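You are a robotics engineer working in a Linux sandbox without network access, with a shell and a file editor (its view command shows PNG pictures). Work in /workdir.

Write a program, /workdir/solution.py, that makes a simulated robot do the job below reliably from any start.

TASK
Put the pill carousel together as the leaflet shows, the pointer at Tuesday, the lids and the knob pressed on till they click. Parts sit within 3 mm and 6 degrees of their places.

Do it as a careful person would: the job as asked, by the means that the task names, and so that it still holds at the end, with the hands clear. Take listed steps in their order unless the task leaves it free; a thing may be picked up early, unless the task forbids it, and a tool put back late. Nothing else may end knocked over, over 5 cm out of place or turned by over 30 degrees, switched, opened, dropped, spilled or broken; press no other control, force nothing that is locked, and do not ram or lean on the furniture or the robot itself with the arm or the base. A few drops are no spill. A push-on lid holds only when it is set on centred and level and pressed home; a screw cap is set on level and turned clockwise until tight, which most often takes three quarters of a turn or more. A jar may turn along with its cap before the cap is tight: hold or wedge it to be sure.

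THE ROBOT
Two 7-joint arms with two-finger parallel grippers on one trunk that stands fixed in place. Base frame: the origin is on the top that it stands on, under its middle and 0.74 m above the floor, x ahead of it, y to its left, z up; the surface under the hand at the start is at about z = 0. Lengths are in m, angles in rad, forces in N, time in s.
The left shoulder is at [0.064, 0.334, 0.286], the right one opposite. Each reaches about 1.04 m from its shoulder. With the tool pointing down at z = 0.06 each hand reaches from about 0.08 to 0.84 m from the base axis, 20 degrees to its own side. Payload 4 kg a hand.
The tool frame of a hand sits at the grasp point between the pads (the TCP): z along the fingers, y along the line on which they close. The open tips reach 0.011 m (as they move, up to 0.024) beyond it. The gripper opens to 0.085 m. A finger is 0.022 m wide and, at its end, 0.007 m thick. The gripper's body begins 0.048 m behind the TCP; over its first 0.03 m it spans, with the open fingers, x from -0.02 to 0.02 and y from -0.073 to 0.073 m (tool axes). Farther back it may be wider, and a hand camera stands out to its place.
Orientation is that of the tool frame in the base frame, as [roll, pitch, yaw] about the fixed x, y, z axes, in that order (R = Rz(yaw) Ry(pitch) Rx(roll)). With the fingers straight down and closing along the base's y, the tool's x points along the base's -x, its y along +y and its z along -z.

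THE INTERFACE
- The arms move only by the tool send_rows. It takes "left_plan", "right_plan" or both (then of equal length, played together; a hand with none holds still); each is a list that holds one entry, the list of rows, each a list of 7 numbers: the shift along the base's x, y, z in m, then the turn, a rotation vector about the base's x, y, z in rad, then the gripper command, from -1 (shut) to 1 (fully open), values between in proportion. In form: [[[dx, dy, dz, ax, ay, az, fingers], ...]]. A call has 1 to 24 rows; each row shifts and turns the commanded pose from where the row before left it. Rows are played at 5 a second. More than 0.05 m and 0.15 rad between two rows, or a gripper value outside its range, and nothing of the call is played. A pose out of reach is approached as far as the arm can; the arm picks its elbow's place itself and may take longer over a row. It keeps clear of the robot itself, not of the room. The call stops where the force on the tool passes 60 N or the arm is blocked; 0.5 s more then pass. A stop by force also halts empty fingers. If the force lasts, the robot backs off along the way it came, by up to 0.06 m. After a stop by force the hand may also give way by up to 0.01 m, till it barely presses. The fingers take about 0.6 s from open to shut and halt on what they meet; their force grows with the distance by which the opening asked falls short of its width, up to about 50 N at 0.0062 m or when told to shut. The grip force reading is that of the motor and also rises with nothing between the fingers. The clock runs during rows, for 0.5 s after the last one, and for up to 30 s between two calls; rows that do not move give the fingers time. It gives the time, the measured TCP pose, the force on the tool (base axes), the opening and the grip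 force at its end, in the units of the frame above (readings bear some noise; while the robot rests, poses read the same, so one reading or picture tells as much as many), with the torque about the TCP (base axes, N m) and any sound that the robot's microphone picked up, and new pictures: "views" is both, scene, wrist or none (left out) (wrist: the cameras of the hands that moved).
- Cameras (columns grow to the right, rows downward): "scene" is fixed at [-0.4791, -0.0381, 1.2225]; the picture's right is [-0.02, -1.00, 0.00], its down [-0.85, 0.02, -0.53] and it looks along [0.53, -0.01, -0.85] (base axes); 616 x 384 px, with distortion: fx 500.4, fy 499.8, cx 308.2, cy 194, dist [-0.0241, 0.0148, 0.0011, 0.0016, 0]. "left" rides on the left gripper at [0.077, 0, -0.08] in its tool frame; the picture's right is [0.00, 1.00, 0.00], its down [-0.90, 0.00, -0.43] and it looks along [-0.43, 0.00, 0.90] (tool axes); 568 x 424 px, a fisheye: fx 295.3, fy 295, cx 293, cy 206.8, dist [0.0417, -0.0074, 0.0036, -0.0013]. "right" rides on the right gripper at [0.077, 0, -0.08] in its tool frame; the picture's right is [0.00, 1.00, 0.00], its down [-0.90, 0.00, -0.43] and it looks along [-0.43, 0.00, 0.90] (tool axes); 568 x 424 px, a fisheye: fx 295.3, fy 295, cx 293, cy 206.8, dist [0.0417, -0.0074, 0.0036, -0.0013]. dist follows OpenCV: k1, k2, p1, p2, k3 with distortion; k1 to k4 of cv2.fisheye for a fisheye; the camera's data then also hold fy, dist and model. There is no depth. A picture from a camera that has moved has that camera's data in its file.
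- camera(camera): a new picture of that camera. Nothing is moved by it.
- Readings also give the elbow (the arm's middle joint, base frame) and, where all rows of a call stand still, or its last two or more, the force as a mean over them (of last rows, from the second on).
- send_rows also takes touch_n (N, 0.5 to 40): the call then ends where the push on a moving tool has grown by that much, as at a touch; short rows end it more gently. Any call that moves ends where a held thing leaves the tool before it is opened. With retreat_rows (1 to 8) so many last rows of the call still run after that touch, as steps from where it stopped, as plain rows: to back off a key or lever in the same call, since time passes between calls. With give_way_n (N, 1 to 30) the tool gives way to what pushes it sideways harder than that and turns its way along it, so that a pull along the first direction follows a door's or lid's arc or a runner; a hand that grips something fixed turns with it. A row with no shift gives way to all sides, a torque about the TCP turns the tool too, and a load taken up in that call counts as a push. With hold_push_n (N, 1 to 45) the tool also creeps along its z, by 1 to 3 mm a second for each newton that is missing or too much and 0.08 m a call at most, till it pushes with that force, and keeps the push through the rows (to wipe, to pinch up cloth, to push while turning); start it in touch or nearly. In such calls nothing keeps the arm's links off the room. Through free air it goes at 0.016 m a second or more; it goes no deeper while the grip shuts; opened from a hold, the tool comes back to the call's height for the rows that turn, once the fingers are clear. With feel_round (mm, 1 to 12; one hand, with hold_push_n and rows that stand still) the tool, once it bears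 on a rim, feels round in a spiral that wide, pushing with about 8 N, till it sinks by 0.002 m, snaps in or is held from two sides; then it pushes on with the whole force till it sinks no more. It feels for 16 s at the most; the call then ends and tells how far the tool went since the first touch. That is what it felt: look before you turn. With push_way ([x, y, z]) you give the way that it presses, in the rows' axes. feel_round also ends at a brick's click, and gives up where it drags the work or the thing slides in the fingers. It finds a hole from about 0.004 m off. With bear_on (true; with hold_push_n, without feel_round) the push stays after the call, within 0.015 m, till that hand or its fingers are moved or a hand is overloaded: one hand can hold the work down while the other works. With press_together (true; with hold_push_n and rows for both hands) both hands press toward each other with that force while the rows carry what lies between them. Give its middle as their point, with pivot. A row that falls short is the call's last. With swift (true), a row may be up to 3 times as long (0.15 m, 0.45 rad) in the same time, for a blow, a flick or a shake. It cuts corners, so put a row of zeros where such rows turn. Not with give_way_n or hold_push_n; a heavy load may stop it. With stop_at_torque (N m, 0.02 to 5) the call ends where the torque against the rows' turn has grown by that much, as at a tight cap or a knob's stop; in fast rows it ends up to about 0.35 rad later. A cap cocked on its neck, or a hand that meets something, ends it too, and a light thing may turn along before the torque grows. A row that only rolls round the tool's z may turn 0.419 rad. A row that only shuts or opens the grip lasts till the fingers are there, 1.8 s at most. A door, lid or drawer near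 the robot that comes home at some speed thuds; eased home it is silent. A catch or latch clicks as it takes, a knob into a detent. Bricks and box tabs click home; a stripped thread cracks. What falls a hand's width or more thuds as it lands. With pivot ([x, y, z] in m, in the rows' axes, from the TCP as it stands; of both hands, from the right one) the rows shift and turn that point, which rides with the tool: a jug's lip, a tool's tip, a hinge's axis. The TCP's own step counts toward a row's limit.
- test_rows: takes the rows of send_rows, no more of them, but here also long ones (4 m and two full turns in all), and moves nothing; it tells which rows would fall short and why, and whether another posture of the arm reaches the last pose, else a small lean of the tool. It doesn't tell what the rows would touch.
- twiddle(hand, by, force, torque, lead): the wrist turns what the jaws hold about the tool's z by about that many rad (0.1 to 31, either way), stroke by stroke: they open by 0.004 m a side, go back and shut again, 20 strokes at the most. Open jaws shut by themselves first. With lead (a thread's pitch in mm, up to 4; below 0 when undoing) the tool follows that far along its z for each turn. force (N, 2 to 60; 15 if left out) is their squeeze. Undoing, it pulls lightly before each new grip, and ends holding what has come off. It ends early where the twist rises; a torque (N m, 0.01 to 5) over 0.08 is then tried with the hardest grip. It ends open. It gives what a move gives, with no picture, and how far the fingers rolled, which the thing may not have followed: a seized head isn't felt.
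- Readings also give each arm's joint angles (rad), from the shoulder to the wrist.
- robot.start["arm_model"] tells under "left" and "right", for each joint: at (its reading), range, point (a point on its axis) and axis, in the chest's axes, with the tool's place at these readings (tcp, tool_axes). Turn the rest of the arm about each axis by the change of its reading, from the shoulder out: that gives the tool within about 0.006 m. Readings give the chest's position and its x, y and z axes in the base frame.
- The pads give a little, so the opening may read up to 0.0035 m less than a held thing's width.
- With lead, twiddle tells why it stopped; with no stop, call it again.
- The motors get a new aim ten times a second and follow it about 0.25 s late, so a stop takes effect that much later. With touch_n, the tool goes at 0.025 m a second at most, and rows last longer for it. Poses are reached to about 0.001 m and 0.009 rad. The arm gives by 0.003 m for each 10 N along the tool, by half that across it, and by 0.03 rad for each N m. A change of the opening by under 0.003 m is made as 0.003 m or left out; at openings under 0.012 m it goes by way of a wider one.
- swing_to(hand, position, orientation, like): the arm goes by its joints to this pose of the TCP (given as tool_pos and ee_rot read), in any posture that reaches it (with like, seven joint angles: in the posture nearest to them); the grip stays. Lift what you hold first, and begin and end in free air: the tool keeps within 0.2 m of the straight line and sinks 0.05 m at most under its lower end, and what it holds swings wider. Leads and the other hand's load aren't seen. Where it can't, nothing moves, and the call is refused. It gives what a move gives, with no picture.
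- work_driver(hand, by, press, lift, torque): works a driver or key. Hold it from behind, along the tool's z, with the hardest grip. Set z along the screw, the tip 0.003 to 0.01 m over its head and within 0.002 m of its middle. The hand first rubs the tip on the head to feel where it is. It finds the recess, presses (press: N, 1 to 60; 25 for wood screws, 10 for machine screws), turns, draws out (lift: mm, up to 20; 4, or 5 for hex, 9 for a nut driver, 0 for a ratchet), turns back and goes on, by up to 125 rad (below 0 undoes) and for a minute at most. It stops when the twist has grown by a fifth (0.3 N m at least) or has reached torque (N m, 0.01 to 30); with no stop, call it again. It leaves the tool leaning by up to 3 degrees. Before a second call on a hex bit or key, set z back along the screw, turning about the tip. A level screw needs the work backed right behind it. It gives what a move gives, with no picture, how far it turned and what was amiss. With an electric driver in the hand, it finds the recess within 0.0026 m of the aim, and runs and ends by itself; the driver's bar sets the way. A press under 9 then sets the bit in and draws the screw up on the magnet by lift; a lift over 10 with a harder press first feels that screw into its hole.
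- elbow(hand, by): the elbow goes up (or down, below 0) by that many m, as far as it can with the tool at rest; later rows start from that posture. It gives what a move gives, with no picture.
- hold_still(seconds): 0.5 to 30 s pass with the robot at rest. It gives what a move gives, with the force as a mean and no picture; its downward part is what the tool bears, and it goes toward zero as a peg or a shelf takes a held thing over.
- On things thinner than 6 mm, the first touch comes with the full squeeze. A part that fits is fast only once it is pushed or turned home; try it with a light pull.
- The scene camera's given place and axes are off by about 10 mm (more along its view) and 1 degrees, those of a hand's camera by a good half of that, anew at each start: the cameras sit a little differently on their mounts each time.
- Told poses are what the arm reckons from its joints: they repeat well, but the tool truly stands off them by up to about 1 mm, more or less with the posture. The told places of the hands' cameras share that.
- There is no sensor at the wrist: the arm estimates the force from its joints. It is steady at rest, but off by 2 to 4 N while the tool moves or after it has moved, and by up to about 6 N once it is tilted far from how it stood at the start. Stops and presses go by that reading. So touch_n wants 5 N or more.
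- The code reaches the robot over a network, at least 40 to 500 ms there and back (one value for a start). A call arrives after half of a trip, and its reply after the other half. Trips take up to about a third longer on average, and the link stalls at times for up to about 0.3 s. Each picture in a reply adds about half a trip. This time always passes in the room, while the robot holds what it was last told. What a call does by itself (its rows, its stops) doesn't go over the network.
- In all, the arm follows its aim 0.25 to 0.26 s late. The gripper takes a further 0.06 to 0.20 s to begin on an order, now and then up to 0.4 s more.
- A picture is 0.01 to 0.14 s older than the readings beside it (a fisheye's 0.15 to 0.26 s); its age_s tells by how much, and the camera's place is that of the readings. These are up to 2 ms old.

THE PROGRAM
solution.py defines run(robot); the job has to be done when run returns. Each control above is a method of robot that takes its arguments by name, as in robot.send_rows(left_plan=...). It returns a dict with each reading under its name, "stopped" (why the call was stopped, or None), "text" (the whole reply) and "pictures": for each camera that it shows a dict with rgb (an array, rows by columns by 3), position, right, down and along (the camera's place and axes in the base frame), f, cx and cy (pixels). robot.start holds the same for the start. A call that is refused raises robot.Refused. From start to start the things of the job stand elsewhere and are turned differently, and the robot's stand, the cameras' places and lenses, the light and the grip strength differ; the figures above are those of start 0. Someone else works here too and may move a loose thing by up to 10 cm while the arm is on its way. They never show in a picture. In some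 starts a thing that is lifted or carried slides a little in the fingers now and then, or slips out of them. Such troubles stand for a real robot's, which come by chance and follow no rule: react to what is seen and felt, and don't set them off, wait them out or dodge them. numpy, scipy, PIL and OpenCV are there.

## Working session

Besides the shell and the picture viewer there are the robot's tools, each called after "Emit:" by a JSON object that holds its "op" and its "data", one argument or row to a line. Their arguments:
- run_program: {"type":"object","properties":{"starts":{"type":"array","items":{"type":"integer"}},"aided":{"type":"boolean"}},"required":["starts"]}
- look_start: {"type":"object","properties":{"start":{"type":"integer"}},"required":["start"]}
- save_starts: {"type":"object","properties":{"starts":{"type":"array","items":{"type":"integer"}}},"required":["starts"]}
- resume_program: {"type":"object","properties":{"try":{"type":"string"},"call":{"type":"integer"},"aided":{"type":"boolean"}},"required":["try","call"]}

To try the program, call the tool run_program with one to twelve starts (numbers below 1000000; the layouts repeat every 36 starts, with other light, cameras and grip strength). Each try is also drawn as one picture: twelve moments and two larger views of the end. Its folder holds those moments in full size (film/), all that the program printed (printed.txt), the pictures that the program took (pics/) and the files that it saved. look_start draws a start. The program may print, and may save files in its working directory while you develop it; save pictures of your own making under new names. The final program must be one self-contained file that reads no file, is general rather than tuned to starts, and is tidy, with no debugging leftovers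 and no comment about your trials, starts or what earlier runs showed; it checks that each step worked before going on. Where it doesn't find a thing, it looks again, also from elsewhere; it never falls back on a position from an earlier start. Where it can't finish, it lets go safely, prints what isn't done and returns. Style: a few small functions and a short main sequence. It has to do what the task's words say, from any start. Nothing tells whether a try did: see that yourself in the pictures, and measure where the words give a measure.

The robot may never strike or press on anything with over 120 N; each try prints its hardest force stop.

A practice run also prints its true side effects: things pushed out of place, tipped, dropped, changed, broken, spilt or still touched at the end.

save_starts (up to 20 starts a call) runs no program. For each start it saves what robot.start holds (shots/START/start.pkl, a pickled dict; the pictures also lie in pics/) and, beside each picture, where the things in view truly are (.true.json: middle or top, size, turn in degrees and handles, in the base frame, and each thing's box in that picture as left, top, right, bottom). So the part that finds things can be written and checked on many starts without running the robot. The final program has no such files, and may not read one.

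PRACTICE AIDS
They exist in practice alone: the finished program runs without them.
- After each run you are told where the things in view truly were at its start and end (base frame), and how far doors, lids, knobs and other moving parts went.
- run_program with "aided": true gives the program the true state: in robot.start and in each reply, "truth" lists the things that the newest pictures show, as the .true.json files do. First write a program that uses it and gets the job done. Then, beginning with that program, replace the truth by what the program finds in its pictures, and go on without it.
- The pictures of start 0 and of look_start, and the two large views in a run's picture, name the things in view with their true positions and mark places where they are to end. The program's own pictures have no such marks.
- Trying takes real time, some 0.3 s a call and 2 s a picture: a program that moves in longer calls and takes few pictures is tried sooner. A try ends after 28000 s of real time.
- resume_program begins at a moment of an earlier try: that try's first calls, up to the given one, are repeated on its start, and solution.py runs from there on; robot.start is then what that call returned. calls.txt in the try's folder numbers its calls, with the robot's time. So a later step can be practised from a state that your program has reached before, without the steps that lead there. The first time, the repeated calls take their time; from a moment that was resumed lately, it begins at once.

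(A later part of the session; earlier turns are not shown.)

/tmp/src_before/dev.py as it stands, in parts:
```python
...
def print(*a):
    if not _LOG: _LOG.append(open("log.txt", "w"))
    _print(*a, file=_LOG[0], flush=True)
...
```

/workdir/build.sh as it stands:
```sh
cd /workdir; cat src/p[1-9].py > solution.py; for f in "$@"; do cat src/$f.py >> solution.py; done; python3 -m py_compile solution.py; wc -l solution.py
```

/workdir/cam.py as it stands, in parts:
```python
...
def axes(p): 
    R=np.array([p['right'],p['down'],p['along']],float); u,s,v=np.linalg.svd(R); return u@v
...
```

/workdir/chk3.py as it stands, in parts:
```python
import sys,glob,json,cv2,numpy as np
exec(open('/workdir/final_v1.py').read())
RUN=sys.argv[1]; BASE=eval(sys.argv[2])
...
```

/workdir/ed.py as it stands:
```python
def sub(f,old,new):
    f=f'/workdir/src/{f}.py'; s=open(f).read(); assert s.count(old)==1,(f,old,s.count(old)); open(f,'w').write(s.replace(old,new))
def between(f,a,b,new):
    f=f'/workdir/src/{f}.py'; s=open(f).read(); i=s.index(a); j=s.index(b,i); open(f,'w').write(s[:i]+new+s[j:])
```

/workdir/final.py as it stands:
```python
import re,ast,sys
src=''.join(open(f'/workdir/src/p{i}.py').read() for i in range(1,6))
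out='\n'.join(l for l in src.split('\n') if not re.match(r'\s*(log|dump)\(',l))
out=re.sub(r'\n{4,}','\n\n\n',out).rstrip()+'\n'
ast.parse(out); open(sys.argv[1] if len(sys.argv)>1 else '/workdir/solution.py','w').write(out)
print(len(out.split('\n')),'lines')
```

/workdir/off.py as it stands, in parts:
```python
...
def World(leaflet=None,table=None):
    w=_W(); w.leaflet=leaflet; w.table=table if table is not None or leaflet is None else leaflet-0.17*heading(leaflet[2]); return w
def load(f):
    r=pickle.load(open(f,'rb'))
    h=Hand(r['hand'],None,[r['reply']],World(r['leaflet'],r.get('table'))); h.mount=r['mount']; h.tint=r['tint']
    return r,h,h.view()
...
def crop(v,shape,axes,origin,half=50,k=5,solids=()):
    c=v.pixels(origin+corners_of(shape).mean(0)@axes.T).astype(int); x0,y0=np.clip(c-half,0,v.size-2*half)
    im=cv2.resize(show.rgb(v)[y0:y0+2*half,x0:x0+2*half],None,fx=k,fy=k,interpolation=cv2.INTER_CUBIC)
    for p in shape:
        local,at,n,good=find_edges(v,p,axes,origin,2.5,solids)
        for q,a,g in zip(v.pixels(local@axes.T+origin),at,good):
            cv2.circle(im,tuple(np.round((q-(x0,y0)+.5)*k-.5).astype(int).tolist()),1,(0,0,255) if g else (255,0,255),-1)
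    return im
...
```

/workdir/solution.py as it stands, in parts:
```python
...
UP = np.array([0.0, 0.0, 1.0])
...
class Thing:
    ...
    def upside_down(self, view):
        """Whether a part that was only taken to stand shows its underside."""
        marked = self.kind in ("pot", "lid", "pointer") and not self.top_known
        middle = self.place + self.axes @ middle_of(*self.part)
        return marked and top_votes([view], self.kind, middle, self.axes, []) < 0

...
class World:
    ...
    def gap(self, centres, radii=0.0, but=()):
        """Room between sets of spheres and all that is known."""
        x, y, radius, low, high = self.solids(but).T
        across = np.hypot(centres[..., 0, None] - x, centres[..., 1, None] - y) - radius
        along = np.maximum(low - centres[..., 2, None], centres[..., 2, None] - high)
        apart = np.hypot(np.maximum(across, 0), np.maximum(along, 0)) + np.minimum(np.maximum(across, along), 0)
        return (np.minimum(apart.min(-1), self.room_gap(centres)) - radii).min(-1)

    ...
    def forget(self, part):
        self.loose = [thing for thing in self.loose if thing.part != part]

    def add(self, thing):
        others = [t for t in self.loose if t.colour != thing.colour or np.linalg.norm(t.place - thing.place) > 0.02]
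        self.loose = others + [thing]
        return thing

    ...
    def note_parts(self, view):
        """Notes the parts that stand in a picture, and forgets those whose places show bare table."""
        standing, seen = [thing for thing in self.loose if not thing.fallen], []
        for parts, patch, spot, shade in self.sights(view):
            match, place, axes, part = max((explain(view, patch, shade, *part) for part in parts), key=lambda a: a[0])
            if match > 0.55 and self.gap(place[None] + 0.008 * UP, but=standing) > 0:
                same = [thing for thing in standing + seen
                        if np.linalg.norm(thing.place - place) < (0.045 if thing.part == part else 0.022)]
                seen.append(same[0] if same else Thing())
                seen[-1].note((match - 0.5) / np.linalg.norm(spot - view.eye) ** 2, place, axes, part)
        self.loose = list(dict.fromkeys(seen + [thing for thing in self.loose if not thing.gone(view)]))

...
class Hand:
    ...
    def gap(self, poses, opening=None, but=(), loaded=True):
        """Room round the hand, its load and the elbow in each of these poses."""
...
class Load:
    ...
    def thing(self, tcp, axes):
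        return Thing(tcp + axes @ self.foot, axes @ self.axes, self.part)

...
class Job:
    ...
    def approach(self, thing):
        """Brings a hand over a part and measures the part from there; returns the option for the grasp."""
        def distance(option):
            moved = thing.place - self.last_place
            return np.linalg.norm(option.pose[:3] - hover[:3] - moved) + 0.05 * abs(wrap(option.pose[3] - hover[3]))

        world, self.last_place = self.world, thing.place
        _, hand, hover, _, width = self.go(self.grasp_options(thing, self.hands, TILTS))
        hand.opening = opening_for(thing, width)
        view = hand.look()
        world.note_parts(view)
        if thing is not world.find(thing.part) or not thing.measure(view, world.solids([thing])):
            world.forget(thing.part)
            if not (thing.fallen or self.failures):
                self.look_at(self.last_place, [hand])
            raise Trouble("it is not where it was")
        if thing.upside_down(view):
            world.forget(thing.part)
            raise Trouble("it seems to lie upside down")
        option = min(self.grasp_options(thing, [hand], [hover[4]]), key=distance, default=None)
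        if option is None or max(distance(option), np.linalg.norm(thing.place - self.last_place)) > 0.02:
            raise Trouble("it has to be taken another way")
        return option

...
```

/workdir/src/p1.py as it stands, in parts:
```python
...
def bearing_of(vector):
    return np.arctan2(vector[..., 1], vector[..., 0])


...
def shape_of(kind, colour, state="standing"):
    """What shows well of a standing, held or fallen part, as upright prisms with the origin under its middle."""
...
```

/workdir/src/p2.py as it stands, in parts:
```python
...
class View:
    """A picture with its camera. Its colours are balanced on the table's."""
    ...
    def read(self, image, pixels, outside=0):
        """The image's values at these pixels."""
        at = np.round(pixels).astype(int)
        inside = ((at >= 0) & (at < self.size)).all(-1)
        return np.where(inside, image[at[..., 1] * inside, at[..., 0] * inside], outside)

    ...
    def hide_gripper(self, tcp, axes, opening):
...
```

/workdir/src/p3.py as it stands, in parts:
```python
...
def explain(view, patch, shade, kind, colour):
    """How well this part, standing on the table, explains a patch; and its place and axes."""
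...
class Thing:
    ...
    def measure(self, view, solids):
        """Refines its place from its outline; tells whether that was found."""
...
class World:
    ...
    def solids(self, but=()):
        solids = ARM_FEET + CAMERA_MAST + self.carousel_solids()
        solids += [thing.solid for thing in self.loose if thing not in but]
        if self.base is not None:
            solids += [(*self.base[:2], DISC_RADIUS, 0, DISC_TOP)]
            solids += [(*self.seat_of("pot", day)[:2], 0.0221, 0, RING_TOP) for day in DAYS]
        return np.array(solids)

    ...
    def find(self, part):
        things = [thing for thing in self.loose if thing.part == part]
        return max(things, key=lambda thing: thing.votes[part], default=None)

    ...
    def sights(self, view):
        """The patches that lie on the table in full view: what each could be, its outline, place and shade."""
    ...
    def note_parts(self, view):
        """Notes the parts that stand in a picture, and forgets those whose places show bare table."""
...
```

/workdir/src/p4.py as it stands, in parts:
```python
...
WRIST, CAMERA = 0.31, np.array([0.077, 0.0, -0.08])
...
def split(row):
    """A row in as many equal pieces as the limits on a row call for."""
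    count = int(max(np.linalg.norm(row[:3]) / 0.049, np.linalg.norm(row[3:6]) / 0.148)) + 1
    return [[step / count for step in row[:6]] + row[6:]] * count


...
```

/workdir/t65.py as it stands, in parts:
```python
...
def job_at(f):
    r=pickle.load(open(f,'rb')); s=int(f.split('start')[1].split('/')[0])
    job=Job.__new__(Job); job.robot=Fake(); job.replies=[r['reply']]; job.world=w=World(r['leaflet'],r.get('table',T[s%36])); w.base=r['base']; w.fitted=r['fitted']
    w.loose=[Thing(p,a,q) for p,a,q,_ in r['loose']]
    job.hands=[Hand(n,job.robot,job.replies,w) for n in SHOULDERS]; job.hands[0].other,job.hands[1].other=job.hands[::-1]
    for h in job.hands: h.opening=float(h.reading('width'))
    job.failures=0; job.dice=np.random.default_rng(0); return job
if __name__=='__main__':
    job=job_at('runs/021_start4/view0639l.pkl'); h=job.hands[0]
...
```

View /workdir/v/end029.png

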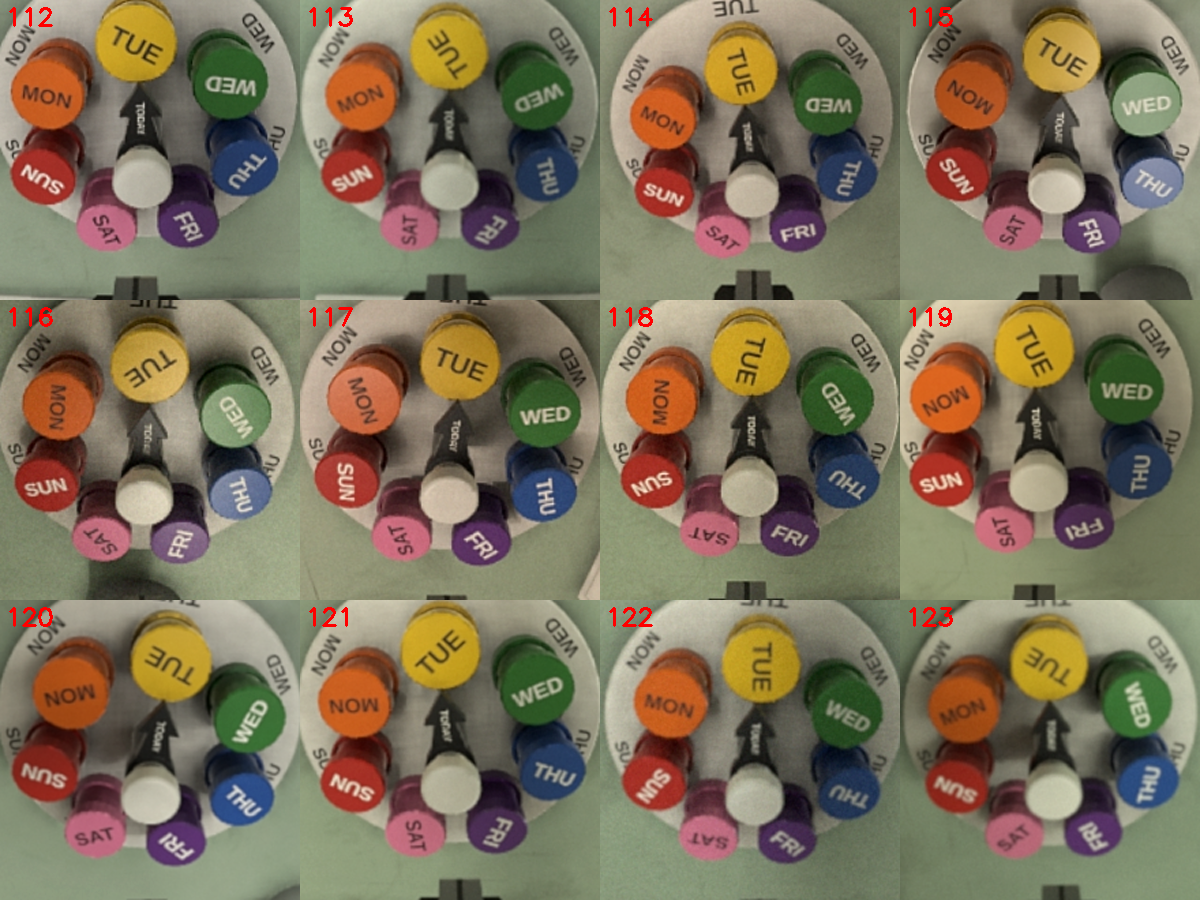

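```bash
cd /workdir && ls runs/029_start123/pics | grep png | sort -n | tail -16 | tr '\n' ' '; python3 - <<'E'
import cv2,numpy as np,glob,json
def row(d,names):
    out=[]
    for n in names:
        f=f'{d}/pics/{n}'; im=cv2.resize(cv2.imread(f),(380,284)); cv2.putText(im,d[-3:]+' '+n[:-4],(3,18),0,.6,(0,0,255),2); out.append(im)
        print(n,json.load(open(f[:-3]+'json'))['position'])
    return np.hstack(out)
fs=sorted((f.split('/')[-1] for f in glob.glob('runs/029_start123/pics/*_[lr]*.png')),key=lambda f:int(f.split('_')[0]))
cv2.imwrite('v/p120.png',np.vstack([row('runs/029_start120',['552_left.png','565_left.png','609_right.png','645_right.png']),row('runs/029_start123',fs[-13:-9])]))
E
```

```text
492_right.png 499_right.png 518_right.png 521_right.png 524_right.png 527_right.png 532_right.png 538_right.png 543_right.png 549_right.png 558_right.png 566_right.png 572_right.png 579_left.png 587_left.png 606_left.png 552_left.png [0.1492, -0.0869, 0.209]
565_left.png [0.1699, -0.0589, 0.2088]
609_right.png [0.4833, -0.2951, 0.1927]
645_right.png [0.2375, 0.148, 0.2014]
521_right.png [0.4776, -0.4134, 0.3891]
524_right.png [0.5537, -0.4261, 0.1746]
527_right.png [0.4772, -0.4118, 0.2502]
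532_right.png [0.3285, -0.4517, 0.1919]
```

View /workdir/v/p120.png

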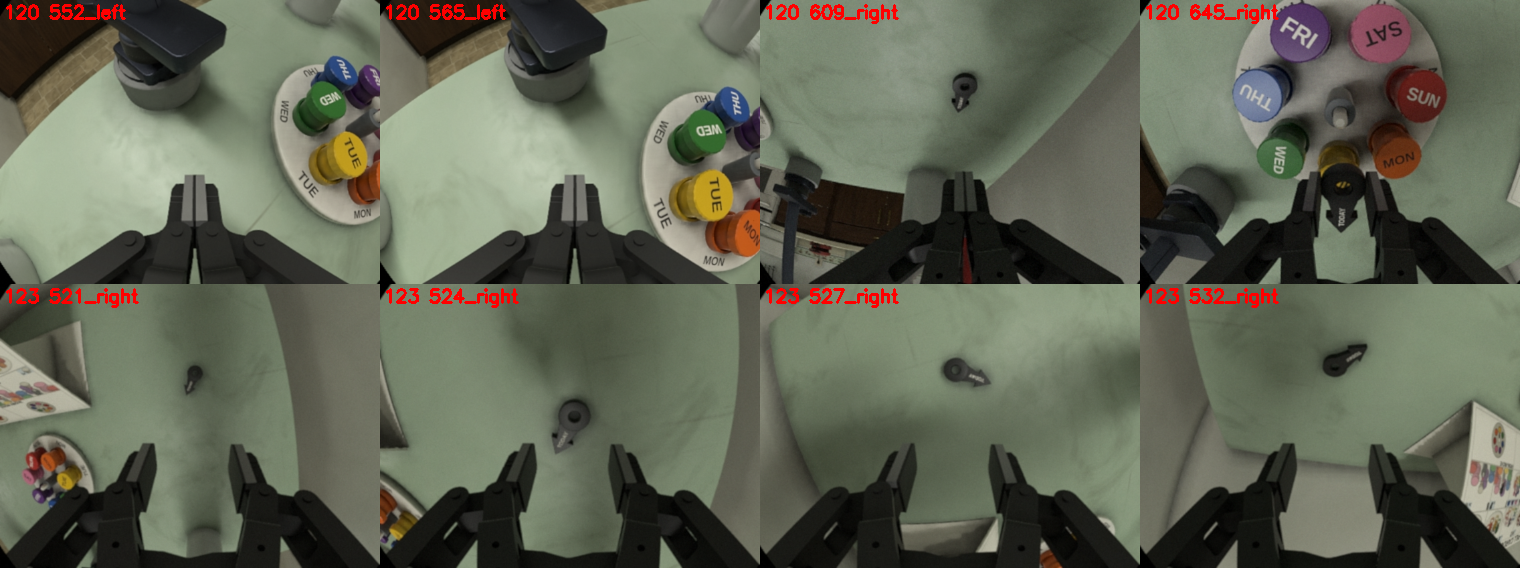

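```bash
cd /workdir && sh build.sh dev
```

```text
1642 solution.py
```

Emit:
{"op": "run_program", "data": {
  "starts": [120],
  "aided": true
}}

```text
start 120: the program ran to its end; ended at 863 s after 614 calls; force stops 0; side effects: none; picture: runs/030_start120/film.png
truly, at the start (base frame, m): carousel base middle [0.229, 0.109, 0.04], turned -10.0 degrees; red pill pot middle [0.369, 0.305, 0.021], turned -17.0 degrees; orange pill pot middle [0.405, 0.194, 0.021], turned 149.0 degrees; yellow pill pot middle [0.387, 0.406, 0.021], turned -5.0 degrees; green pill pot middle [0.176, 0.568, 0.021], turned 110.0 degrees; blue pill pot middle [0.163, 0.417, 0.021], turned 141.0 degrees; purple pill pot middle [0.343, 0.582, 0.021], turned -126.0 degrees; pink pill pot middle [0.292, 0.334, 0.021], turned -37.0 degrees; grey column middle [0.46, 0.096, 0.023], turned 178.0 degrees; black pointer middle [0.329, -0.338, 0.005], turned -85.0 degrees; red lid middle [0.227, -0.203, 0.006], turned -37.0 degrees; orange lid middle [0.411, -0.068, 0.006], turned -80.0 degrees; yellow lid middle [0.288, -0.073, 0.006], turned -44.0 degrees; green lid middle [0.378, -0.277, 0.006], turned -158.0 degrees; blue lid middle [0.138, -0.123, 0.006], turned 137.0 degrees; purple lid middle [0.446, -0.13, 0.006], turned -90.0 degrees
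truly, at the end (base frame, m): carousel base middle [0.228, 0.109, 0.04], turned -10.0 degrees; red pill pot middle [0.294, 0.112, 0.037], turned -62.0 degrees; orange pill pot middle [0.271, 0.06, 0.037], turned 103.0 degrees; yellow pill pot middle [0.216, 0.045, 0.037], turned -61.0 degrees; green pill pot middle [0.17, 0.078, 0.037], turned -25.0 degrees; blue pill pot middle [0.167, 0.136, 0.037], turned -74.0 degrees; purple pill pot middle [0.211, 0.172, 0.037], turned 174.0 degrees; pink pill pot middle [0.267, 0.163, 0.037], turned -68.0 degrees; grey column middle [0.228, 0.109, 0.039], turned 147.0 degrees; black pointer middle [0.225, 0.094, 0.067], turned -10.0 degrees; red lid middle [0.294, 0.112, 0.056], turned -36.0 degrees; orange lid middle [0.271, 0.06, 0.057], turned -125.0 degrees; yellow lid middle [0.216, 0.045, 0.056], turned 30.0 degrees; green lid middle [0.17, 0.078, 0.056], turned -83.0 degrees; blue lid middle [0.167, 0.136, 0.056], turned 150.0 degrees; purple lid middle [0.211, 0.172, 0.056], turned -89.0 degrees
real 1361 cpu 54
```

```bash
cd /workdir && cp final_v1.py solution.py; grep "things" runs/030_start120/log.txt | cut -c1-400; sed -n '/===== pointer/,/===== knob/p' runs/030_start120/log.txt | grep -vE "\] (mark|elbow|base)" | sed -E 's/ +/ /g' | cut -c1-150 | head -24
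python3 - <<'E'
import pickle,glob
last=None
for f in sorted(glob.glob('/workdir/runs/030_start120/view*.pkl')):
    r=pickle.load(open(f,'rb')); cur=[(p.round(3).tolist()[:2],round(float(v),1)) for p,a,q,v in r['loose'] if q[0]=='pointer']
    if cur!=last: print(f[-13:],cur)
    last=cur
E
```

```text
[74 102s] things [('grey', 'column', [-0.065, 0.582], np.float64(0.5)), ('grey', 'column', [-0.077, 0.291], np.float64(0.7))] missing []
[507 708s] ===== pointer black
[508 708s] go right 0.2776 [ 0.3451 -0.337 0.0954 -0.2907 0. ] 0.125
[512 715s] measure [ 0.3464 -0.3403 0. ] [-0.0029 0.0036 0. ] 0.319 ([0.228, 0.109, 0.039], [0.016, 0.062], 147.0, 0)
[513 715s] go right 0.1814 [ 0.3033 -0.2952 0.2964 5.4978 0.2 ] 0.2964
black pointer: it is not where it was
[517 719s] go right 0.2512 [ 0.3438 -0.3368 0.0954 -0.2907 0. ] 0.2958
[520 724s] measure [ 0.3457 -0.3402 0. ] [-0.0024 0.0037 0. ] 0.3362 ([0.228, 0.109, 0.039], [0.016, 0.062], 147.0, 0)
black pointer: it is not where it was
[521 724s] go right 0.3331 [ 0.3592 -0.2796 0.1563 4.4506 0.2 ] 0.1563
[525 729s] go right -3.0145 [ 0.3928 -0.3368 0.1601 0. -0.5 ] 0.1601
[529 735s] go right -2.9064 [ 0.3565 -0.2895 0.1601 1.309 -0.5 ] 0.1602
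[538 746s] go left -1.8319 [ 0.3092 -0.3022 0.1601 2.3562 -0.5 ] 0.3095
[542 757s] fallen [(0.7, 3), (0.7, 3), (0.7, 175), (0.7, 176)] ([0.329, -0.338, 0.005], [0.0, 0.009], -85.0, 0)
[542 757s] located 0.6983 [ 0.3287 -0.3382 0.0044] [ 0. -0. 1.]
[548 776s] go right 0.4974 [ 0.3443 -0.3368 0.0954 0.0906 0. ] 0.3096
[551 781s] measure [ 0.3443 -0.3368 0. ] [-0.0009 -0.0004 -0.0001] 0.83 ([0.329, -0.338, 0.005], [0.0, 0.009], -85.0, 0)
[554 785s] width 0.03 0.026 19.0 [ 0.2027 -0.1815 0.6849]
[556 787s] go right 2.2837 [0.2229 0.0741 0.1214 1.3917 0.002 ] 0.1214
[561 795s] load [-0.2375 0. 26.0999] [-0.4474 -0.4166 0. ] -0.0212 0.6962 [-14.8, 0.4, 26.2, 1]
[567 801s] lined up 4 [-0.5403 -0.3928 -0.5033]
[568 804s] touch [-0.2403 -0.5928 -0.2033] [-0.6 0. 1.7]
[571 807s] measure [0.2275 0.1084 0.062 ] [-0.0003 -0.0005 0.0047] 0.81 ([0.225, 0.094, 0.067], [0.062, 0.071], -10.0, 0)
[578 816s] go left 0.6716 [ 0.2181 0.0732 0.2216 4.4506 -0.25 ] 0.31
[581 822s] pointer [0.0001 0.0002 6.2767] 0.75 [0.55, 0.58, 0.73, 0.73, 0.75] ([0.225, 0.094, 0.067], [0.062, 0.071], -10.0, 0) ([0.228, 0.109, 0.04],
view0000l.pkl []
view0061r.pkl [([0.345, -0.337], 1.1)]
view0516r.pkl []
view0520r.pkl [([0.344, -0.337], 1.5)]
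view0523r.pkl []
view0551r.pkl [([0.344, -0.337], 100.0)]
view0561r.pkl []
```

```bash
cd /workdir && cat > t82.py <<'E'
exec(open('t65.py').read().split("if __name__")[0])
import json
tiles=[]
for n in ('530_right','541_right'):
    f=f'runs/029_start120/pics/{n}.png'; tiles.append(cv2.resize(cv2.imread(f),(402,300))); print(n,json.load(open(f[:-3]+'json'))['position'])
for f in ('view0512r','view0551r'):
    f=f'runs/030_start120/{f}.pkl'; r,h,v=load(f); w=job_at(f).world; th=w.find(('pointer','black')); print(th.place,bearing_of(th.axes[:,0]))
    w.note_parts(v); print('noted',th.place,bearing_of(th.axes[:,0]),th.measure(v,w.solids([th])),th.place,bearing_of(th.axes[:,0]))
    tiles.append(crop(v,shape_of('pointer','black'),th.axes,th.place,half=75,k=2))
cv2.imwrite('v/p120b.png',np.hstack(tiles))
E
python3 t82.py
```

```text
530_right [0.1819, -0.0265, 0.2072]
541_right [0.1887, 0.0096, 0.2078]
[ 0.3451 -0.337  -0.    ] -3.0831853071795865
noted [ 0.3451 -0.337  -0.    ] -3.0831853071795865 True [ 0.3438 -0.337  -0.    ] -3.0508472727464695
[ 0.3443 -0.3368  0.    ] -3.050987186036106
noted [ 0.3443 -0.3368  0.    ] -3.050987186036106 True [ 0.3434 -0.3372  0.    ] -3.05115868358161
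```

View /workdir/v/p120b.png

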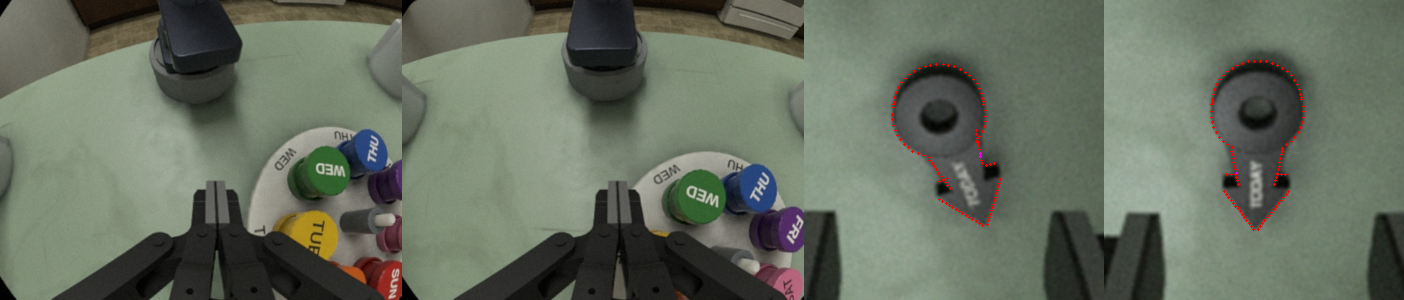

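```bash
cd /workdir && python3 - <<'E'
import cv2,numpy as np,json
t=[]
for n in ('509_left','522_right','525_right'):
    f=f'runs/029_start120/pics/{n}.png'; t.append(cv2.resize(cv2.imread(f),(440,328))); print(n,json.load(open(f[:-3]+'json'))['position'])
cv2.imwrite('v/p120c.png',np.hstack(t))
E
```

```text
509_left [0.2314, -0.0468, 0.1924]
522_right [0.1785, 0.1986, 0.2252]
525_right [0.2287, 0.1091, 0.3893]
```

View /workdir/v/p120c.png

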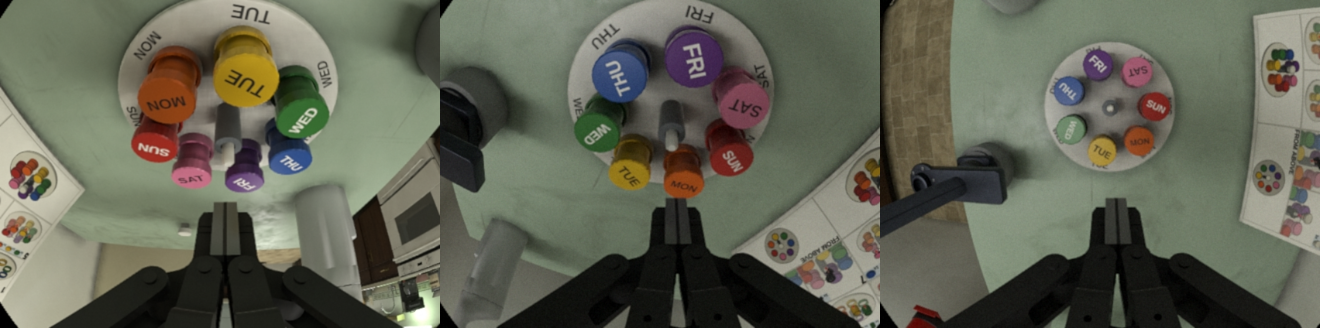

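```bash
cd /workdir && cat > t83.py <<'E'
exec(open('/workdir/final_v1.py').read())
import glob,json
P=np.array([.329,-.338,.009]); t=[]
fs=sorted(glob.glob('runs/029_start120/pics/*_[lr]*.png'),key=lambda f:int(f.split('/')[-1].split('_')[0]))
print(' '.join(f.split('/')[-1][:-4].replace('_left','l').replace('_right','r') for f in fs))
for f in fs:
    if f.split('/')[-1].split('_')[0] in ('446','465','473','493','497'):
        im=cv2.resize(cv2.imread(f),(300,224)); cv2.putText(im,f.split('/')[-1][:-4],(3,18),0,.6,(0,0,255),2); t.append(im)
cv2.imwrite('v/p120d.png',np.hstack(t))
E
python3 t83.py
```

```text
000l 000r 012l 016l 020l 023l 028l 034l 038l 051r 055r 058r 063r 069r 075r 081r 091l 096l 106l 115l 120l 129l 137l 143l 152l 163l 167l 175l 186l 189l 197l 207l 211l 220l 227l 233l 243l 250l 255l 263l 271l 280r 291r 294r 298r 318r 325r 345r 353r 376l 384l 402l 410l 437r 446r 465r 473r 493r 497r 509l 522r 525r 530r 541r 552l 565l 569l 572l 577l 582l 585l 588l 593l 599l 609r 612r 616r 620r 624r 628r 631r 635r 645r 652r 661l 665l 675l 694l
```

View /workdir/v/p120d.png

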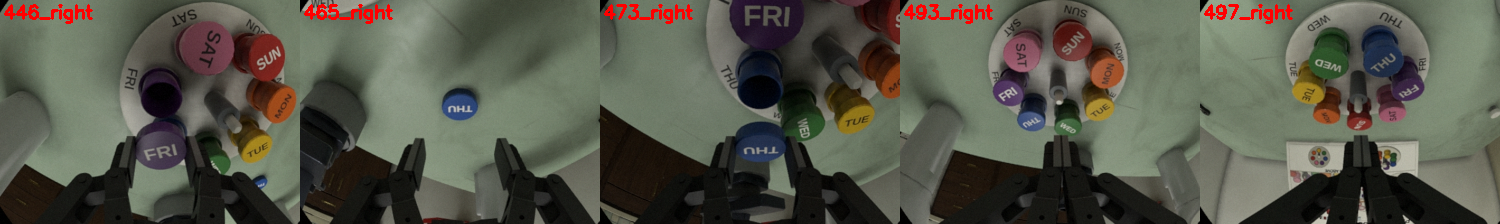

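```bash
cd /workdir && python3 - <<'E'
import cv2,numpy as np,json,glob
t=[]
for n in (569,572,577,582,585,588,593,599,612,616,620,624,628,631,635):
    f=glob.glob(f'runs/029_start120/pics/{n}_*.png')[0]; im=cv2.resize(cv2.imread(f),(240,179)); p=json.load(open(f[:-3]+'json'))['position']
    cv2.putText(im,f'{n} {p[0]:.2f},{p[1]:.2f},{p[2]:.2f}',(3,14),0,.45,(0,0,255),1); t.append(im)
cv2.imwrite('v/p120e.png',np.vstack([np.hstack(t[i:i+5]) for i in (0,5,10)]))
E
```

```text
(no output)
```

View /workdir/v/p120e.png

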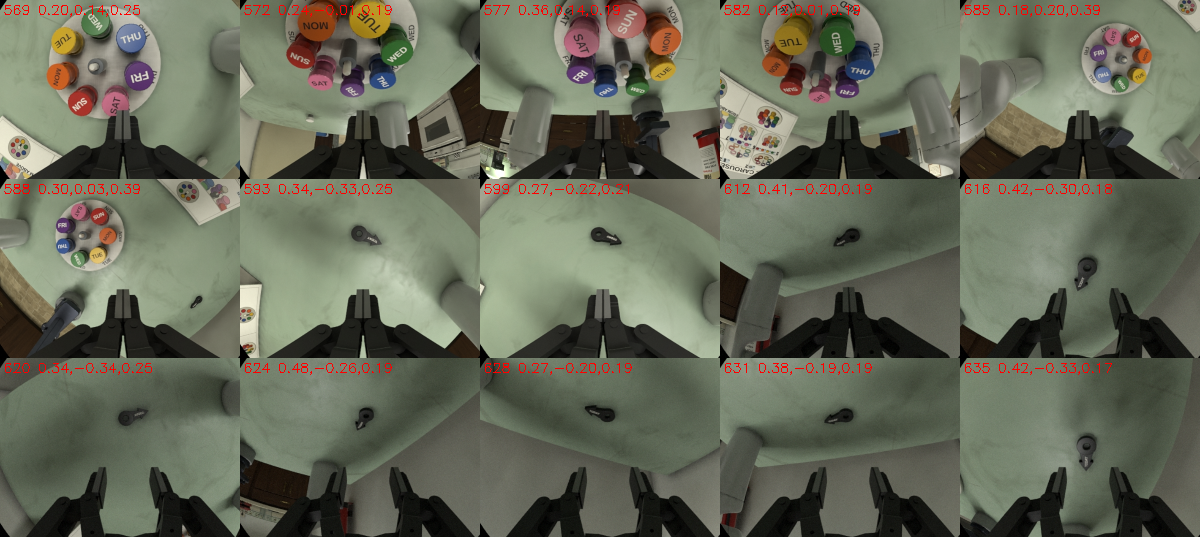

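```bash
cd /workdir; cat > t84.py <<'E'
exec(open('off.py').read())
import json,sys
ref={k:pickle.load(open(sorted(glob.glob(f'runs/030_start120/view*{k}.pkl'))[-1],'rb')) for k in 'lr'}
def pic_view(f,opening):
    j=json.load(open(f[:-3]+'json')); pic={k:(np.array(v) if isinstance(v,list) else v) for k,v in j.items()}; pic['rgb']=cv2.imread(f)[...,::-1].copy()
    r=ref[f.split('_')[-1][0]]; v=View(pic,r['tint'],r['mount'])
    C=np.array([[0,1,0],[-.9,0,-.43],[-.43,0,.9]]); u,_,vt=np.linalg.svd(np.array([pic[k] for k in('right','down','along')]).T@C); A=u@vt
    v.hide_gripper(pic['position']-A@CAMERA,A,opening); return v
r=ref['r']
for n in ('063','069','075','081','280','291','294','616','635'):
    v=pic_view(f'runs/029_start120/pics/{n}_right.png',.046 if int(n)>100 else .085); w=World(r['leaflet'],r['table']); w.base=r['base']
    for parts,patch,spot,shade in w.sights(v):
        if np.linalg.norm(spot[:2]-(.329,-.338))<.05:
            print(n,'shade %.2f'%shade,[(e[3][0],round(e[0],2),e[1][:2].round(3).tolist(),round(float(bearing_of(e[2][:,0])),2)) for e in (explain(v,patch,shade,*p) for p in parts)])
E
python3 t84.py
```

```text
069 shade 0.53 [('column', np.float32(0.6), [0.338, -0.336], 0.0), ('pointer', np.float32(0.71), [0.345, -0.337], -3.08)]
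280 shade 0.69 [('column', np.float32(0.71), [0.343, -0.341], 0.0), ('pointer', np.float32(0.69), [0.343, -0.338], -3.08)]
616 shade 0.46 [('column', np.float32(0.65), [0.346, -0.333], 0.0), ('pointer', np.float32(0.87), [0.344, -0.338], -3.08)]
635 shade 0.59 [('column', np.float32(0.81), [0.347, -0.336], 0.0), ('pointer', np.float32(0.78), [0.344, -0.337], -3.08)]
```

```bash
cd /workdir && cat > e4.py <<'E'
exec(open('ed.py').read())
sub('p3','''            if match > 0.55 and self.gap(place[None] + 0.008 * UP, but=standing) > 0:
''','''            if match > 0.55 and part not in self.fitted and self.gap(place[None] + 0.008 * UP, but=standing) > 0:
''')
sub('p3','''        others = [t for t in self.loose if t.colour != thing.colour or np.linalg.norm(t.place - thing.place) > 0.02]
''','''        """Notes a part that was looked at closely, in place of whatever it had been taken for."""
        alike = ("grey", "black") if thing.colour in ("grey", "black") else (thing.colour,)
        others = [t for t in self.loose if t.colour not in alike or np.linalg.norm(t.place - thing.place) > 0.02]
''')
sub('p5','''        world, self.last_place = self.world, thing.place
''','''        world, part, self.last_place = self.world, thing.part, thing.place
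''')
sub('p5','''        if thing is not world.find(thing.part) or not thing.measure(view, world.solids([thing])):
            world.forget(thing.part)
''','''        if thing is not world.find(part) or not thing.measure(view, world.solids([thing])):
            world.forget(part)
''')
sub('p5','''        if thing.upside_down(view):
            world.forget(thing.part)
''','''        if thing.upside_down(view):
            world.forget(part)
''')
E
python3 e4.py && python3 final.py && python3 unused.py solution.py && awk 'length>120' solution.py | wc -l && diff final_v1.py solution.py; cp solution.py final_v2.py
cat > t85.py <<'E'
exec(open('t84.py').read().split("r=ref['r']")[0]); r=ref['r']
w=World(r['leaflet'],r['table']); w.base=r['base']
for n in ('069','280','616','635'):
    v=pic_view(f'runs/029_start120/pics/{n}_right.png',.046 if int(n)>100 else .085); w.note_parts(v); w.fitted=[('column','grey')]
    th=w.find(('pointer','black')); print(n,[(t.part,t.place[:2].round(3).tolist()) for t in w.loose if t.colour in('grey','black')], int(n)>600 and th.measure(v,w.solids([th])))
E
python3 t85.py
```

```text
1553 lines
undefined set()
attrs never read set()
0
620c620,622
<         others = [t for t in self.loose if t.colour != thing.colour or np.linalg.norm(t.place - thing.place) > 0.02]
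---
>         """Notes a part that was looked at closely, in place of whatever it had been taken for."""
>         alike = ("grey", "black") if thing.colour in ("grey", "black") else (thing.colour,)
>         others = [t for t in self.loose if t.colour not in alike or np.linalg.norm(t.place - thing.place) > 0.02]
645c647
<             if match > 0.55 and self.gap(place[None] + 0.008 * UP, but=standing) > 0:
---
>             if match > 0.55 and part not in self.fitted and self.gap(place[None] + 0.008 * UP, but=standing) > 0:
1326c1328
<         world, self.last_place = self.world, thing.place
---
>         world, part, self.last_place = self.world, thing.part, thing.place
1331,1332c1333,1334
<         if thing is not world.find(thing.part) or not thing.measure(view, world.solids([thing])):
<             world.forget(thing.part)
---
>         if thing is not world.find(part) or not thing.measure(view, world.solids([thing])):
>             world.forget(part)
1337c1339
<             world.forget(thing.part)
---
>             world.forget(part)
069 [(('pointer', 'black'), [0.345, -0.337])] False
280 [(('pointer', 'black'), [0.345, -0.337])] False
616 [(('pointer', 'black'), [0.344, -0.338])] True
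635 [(('pointer', 'black'), [0.344, -0.337])] True
```

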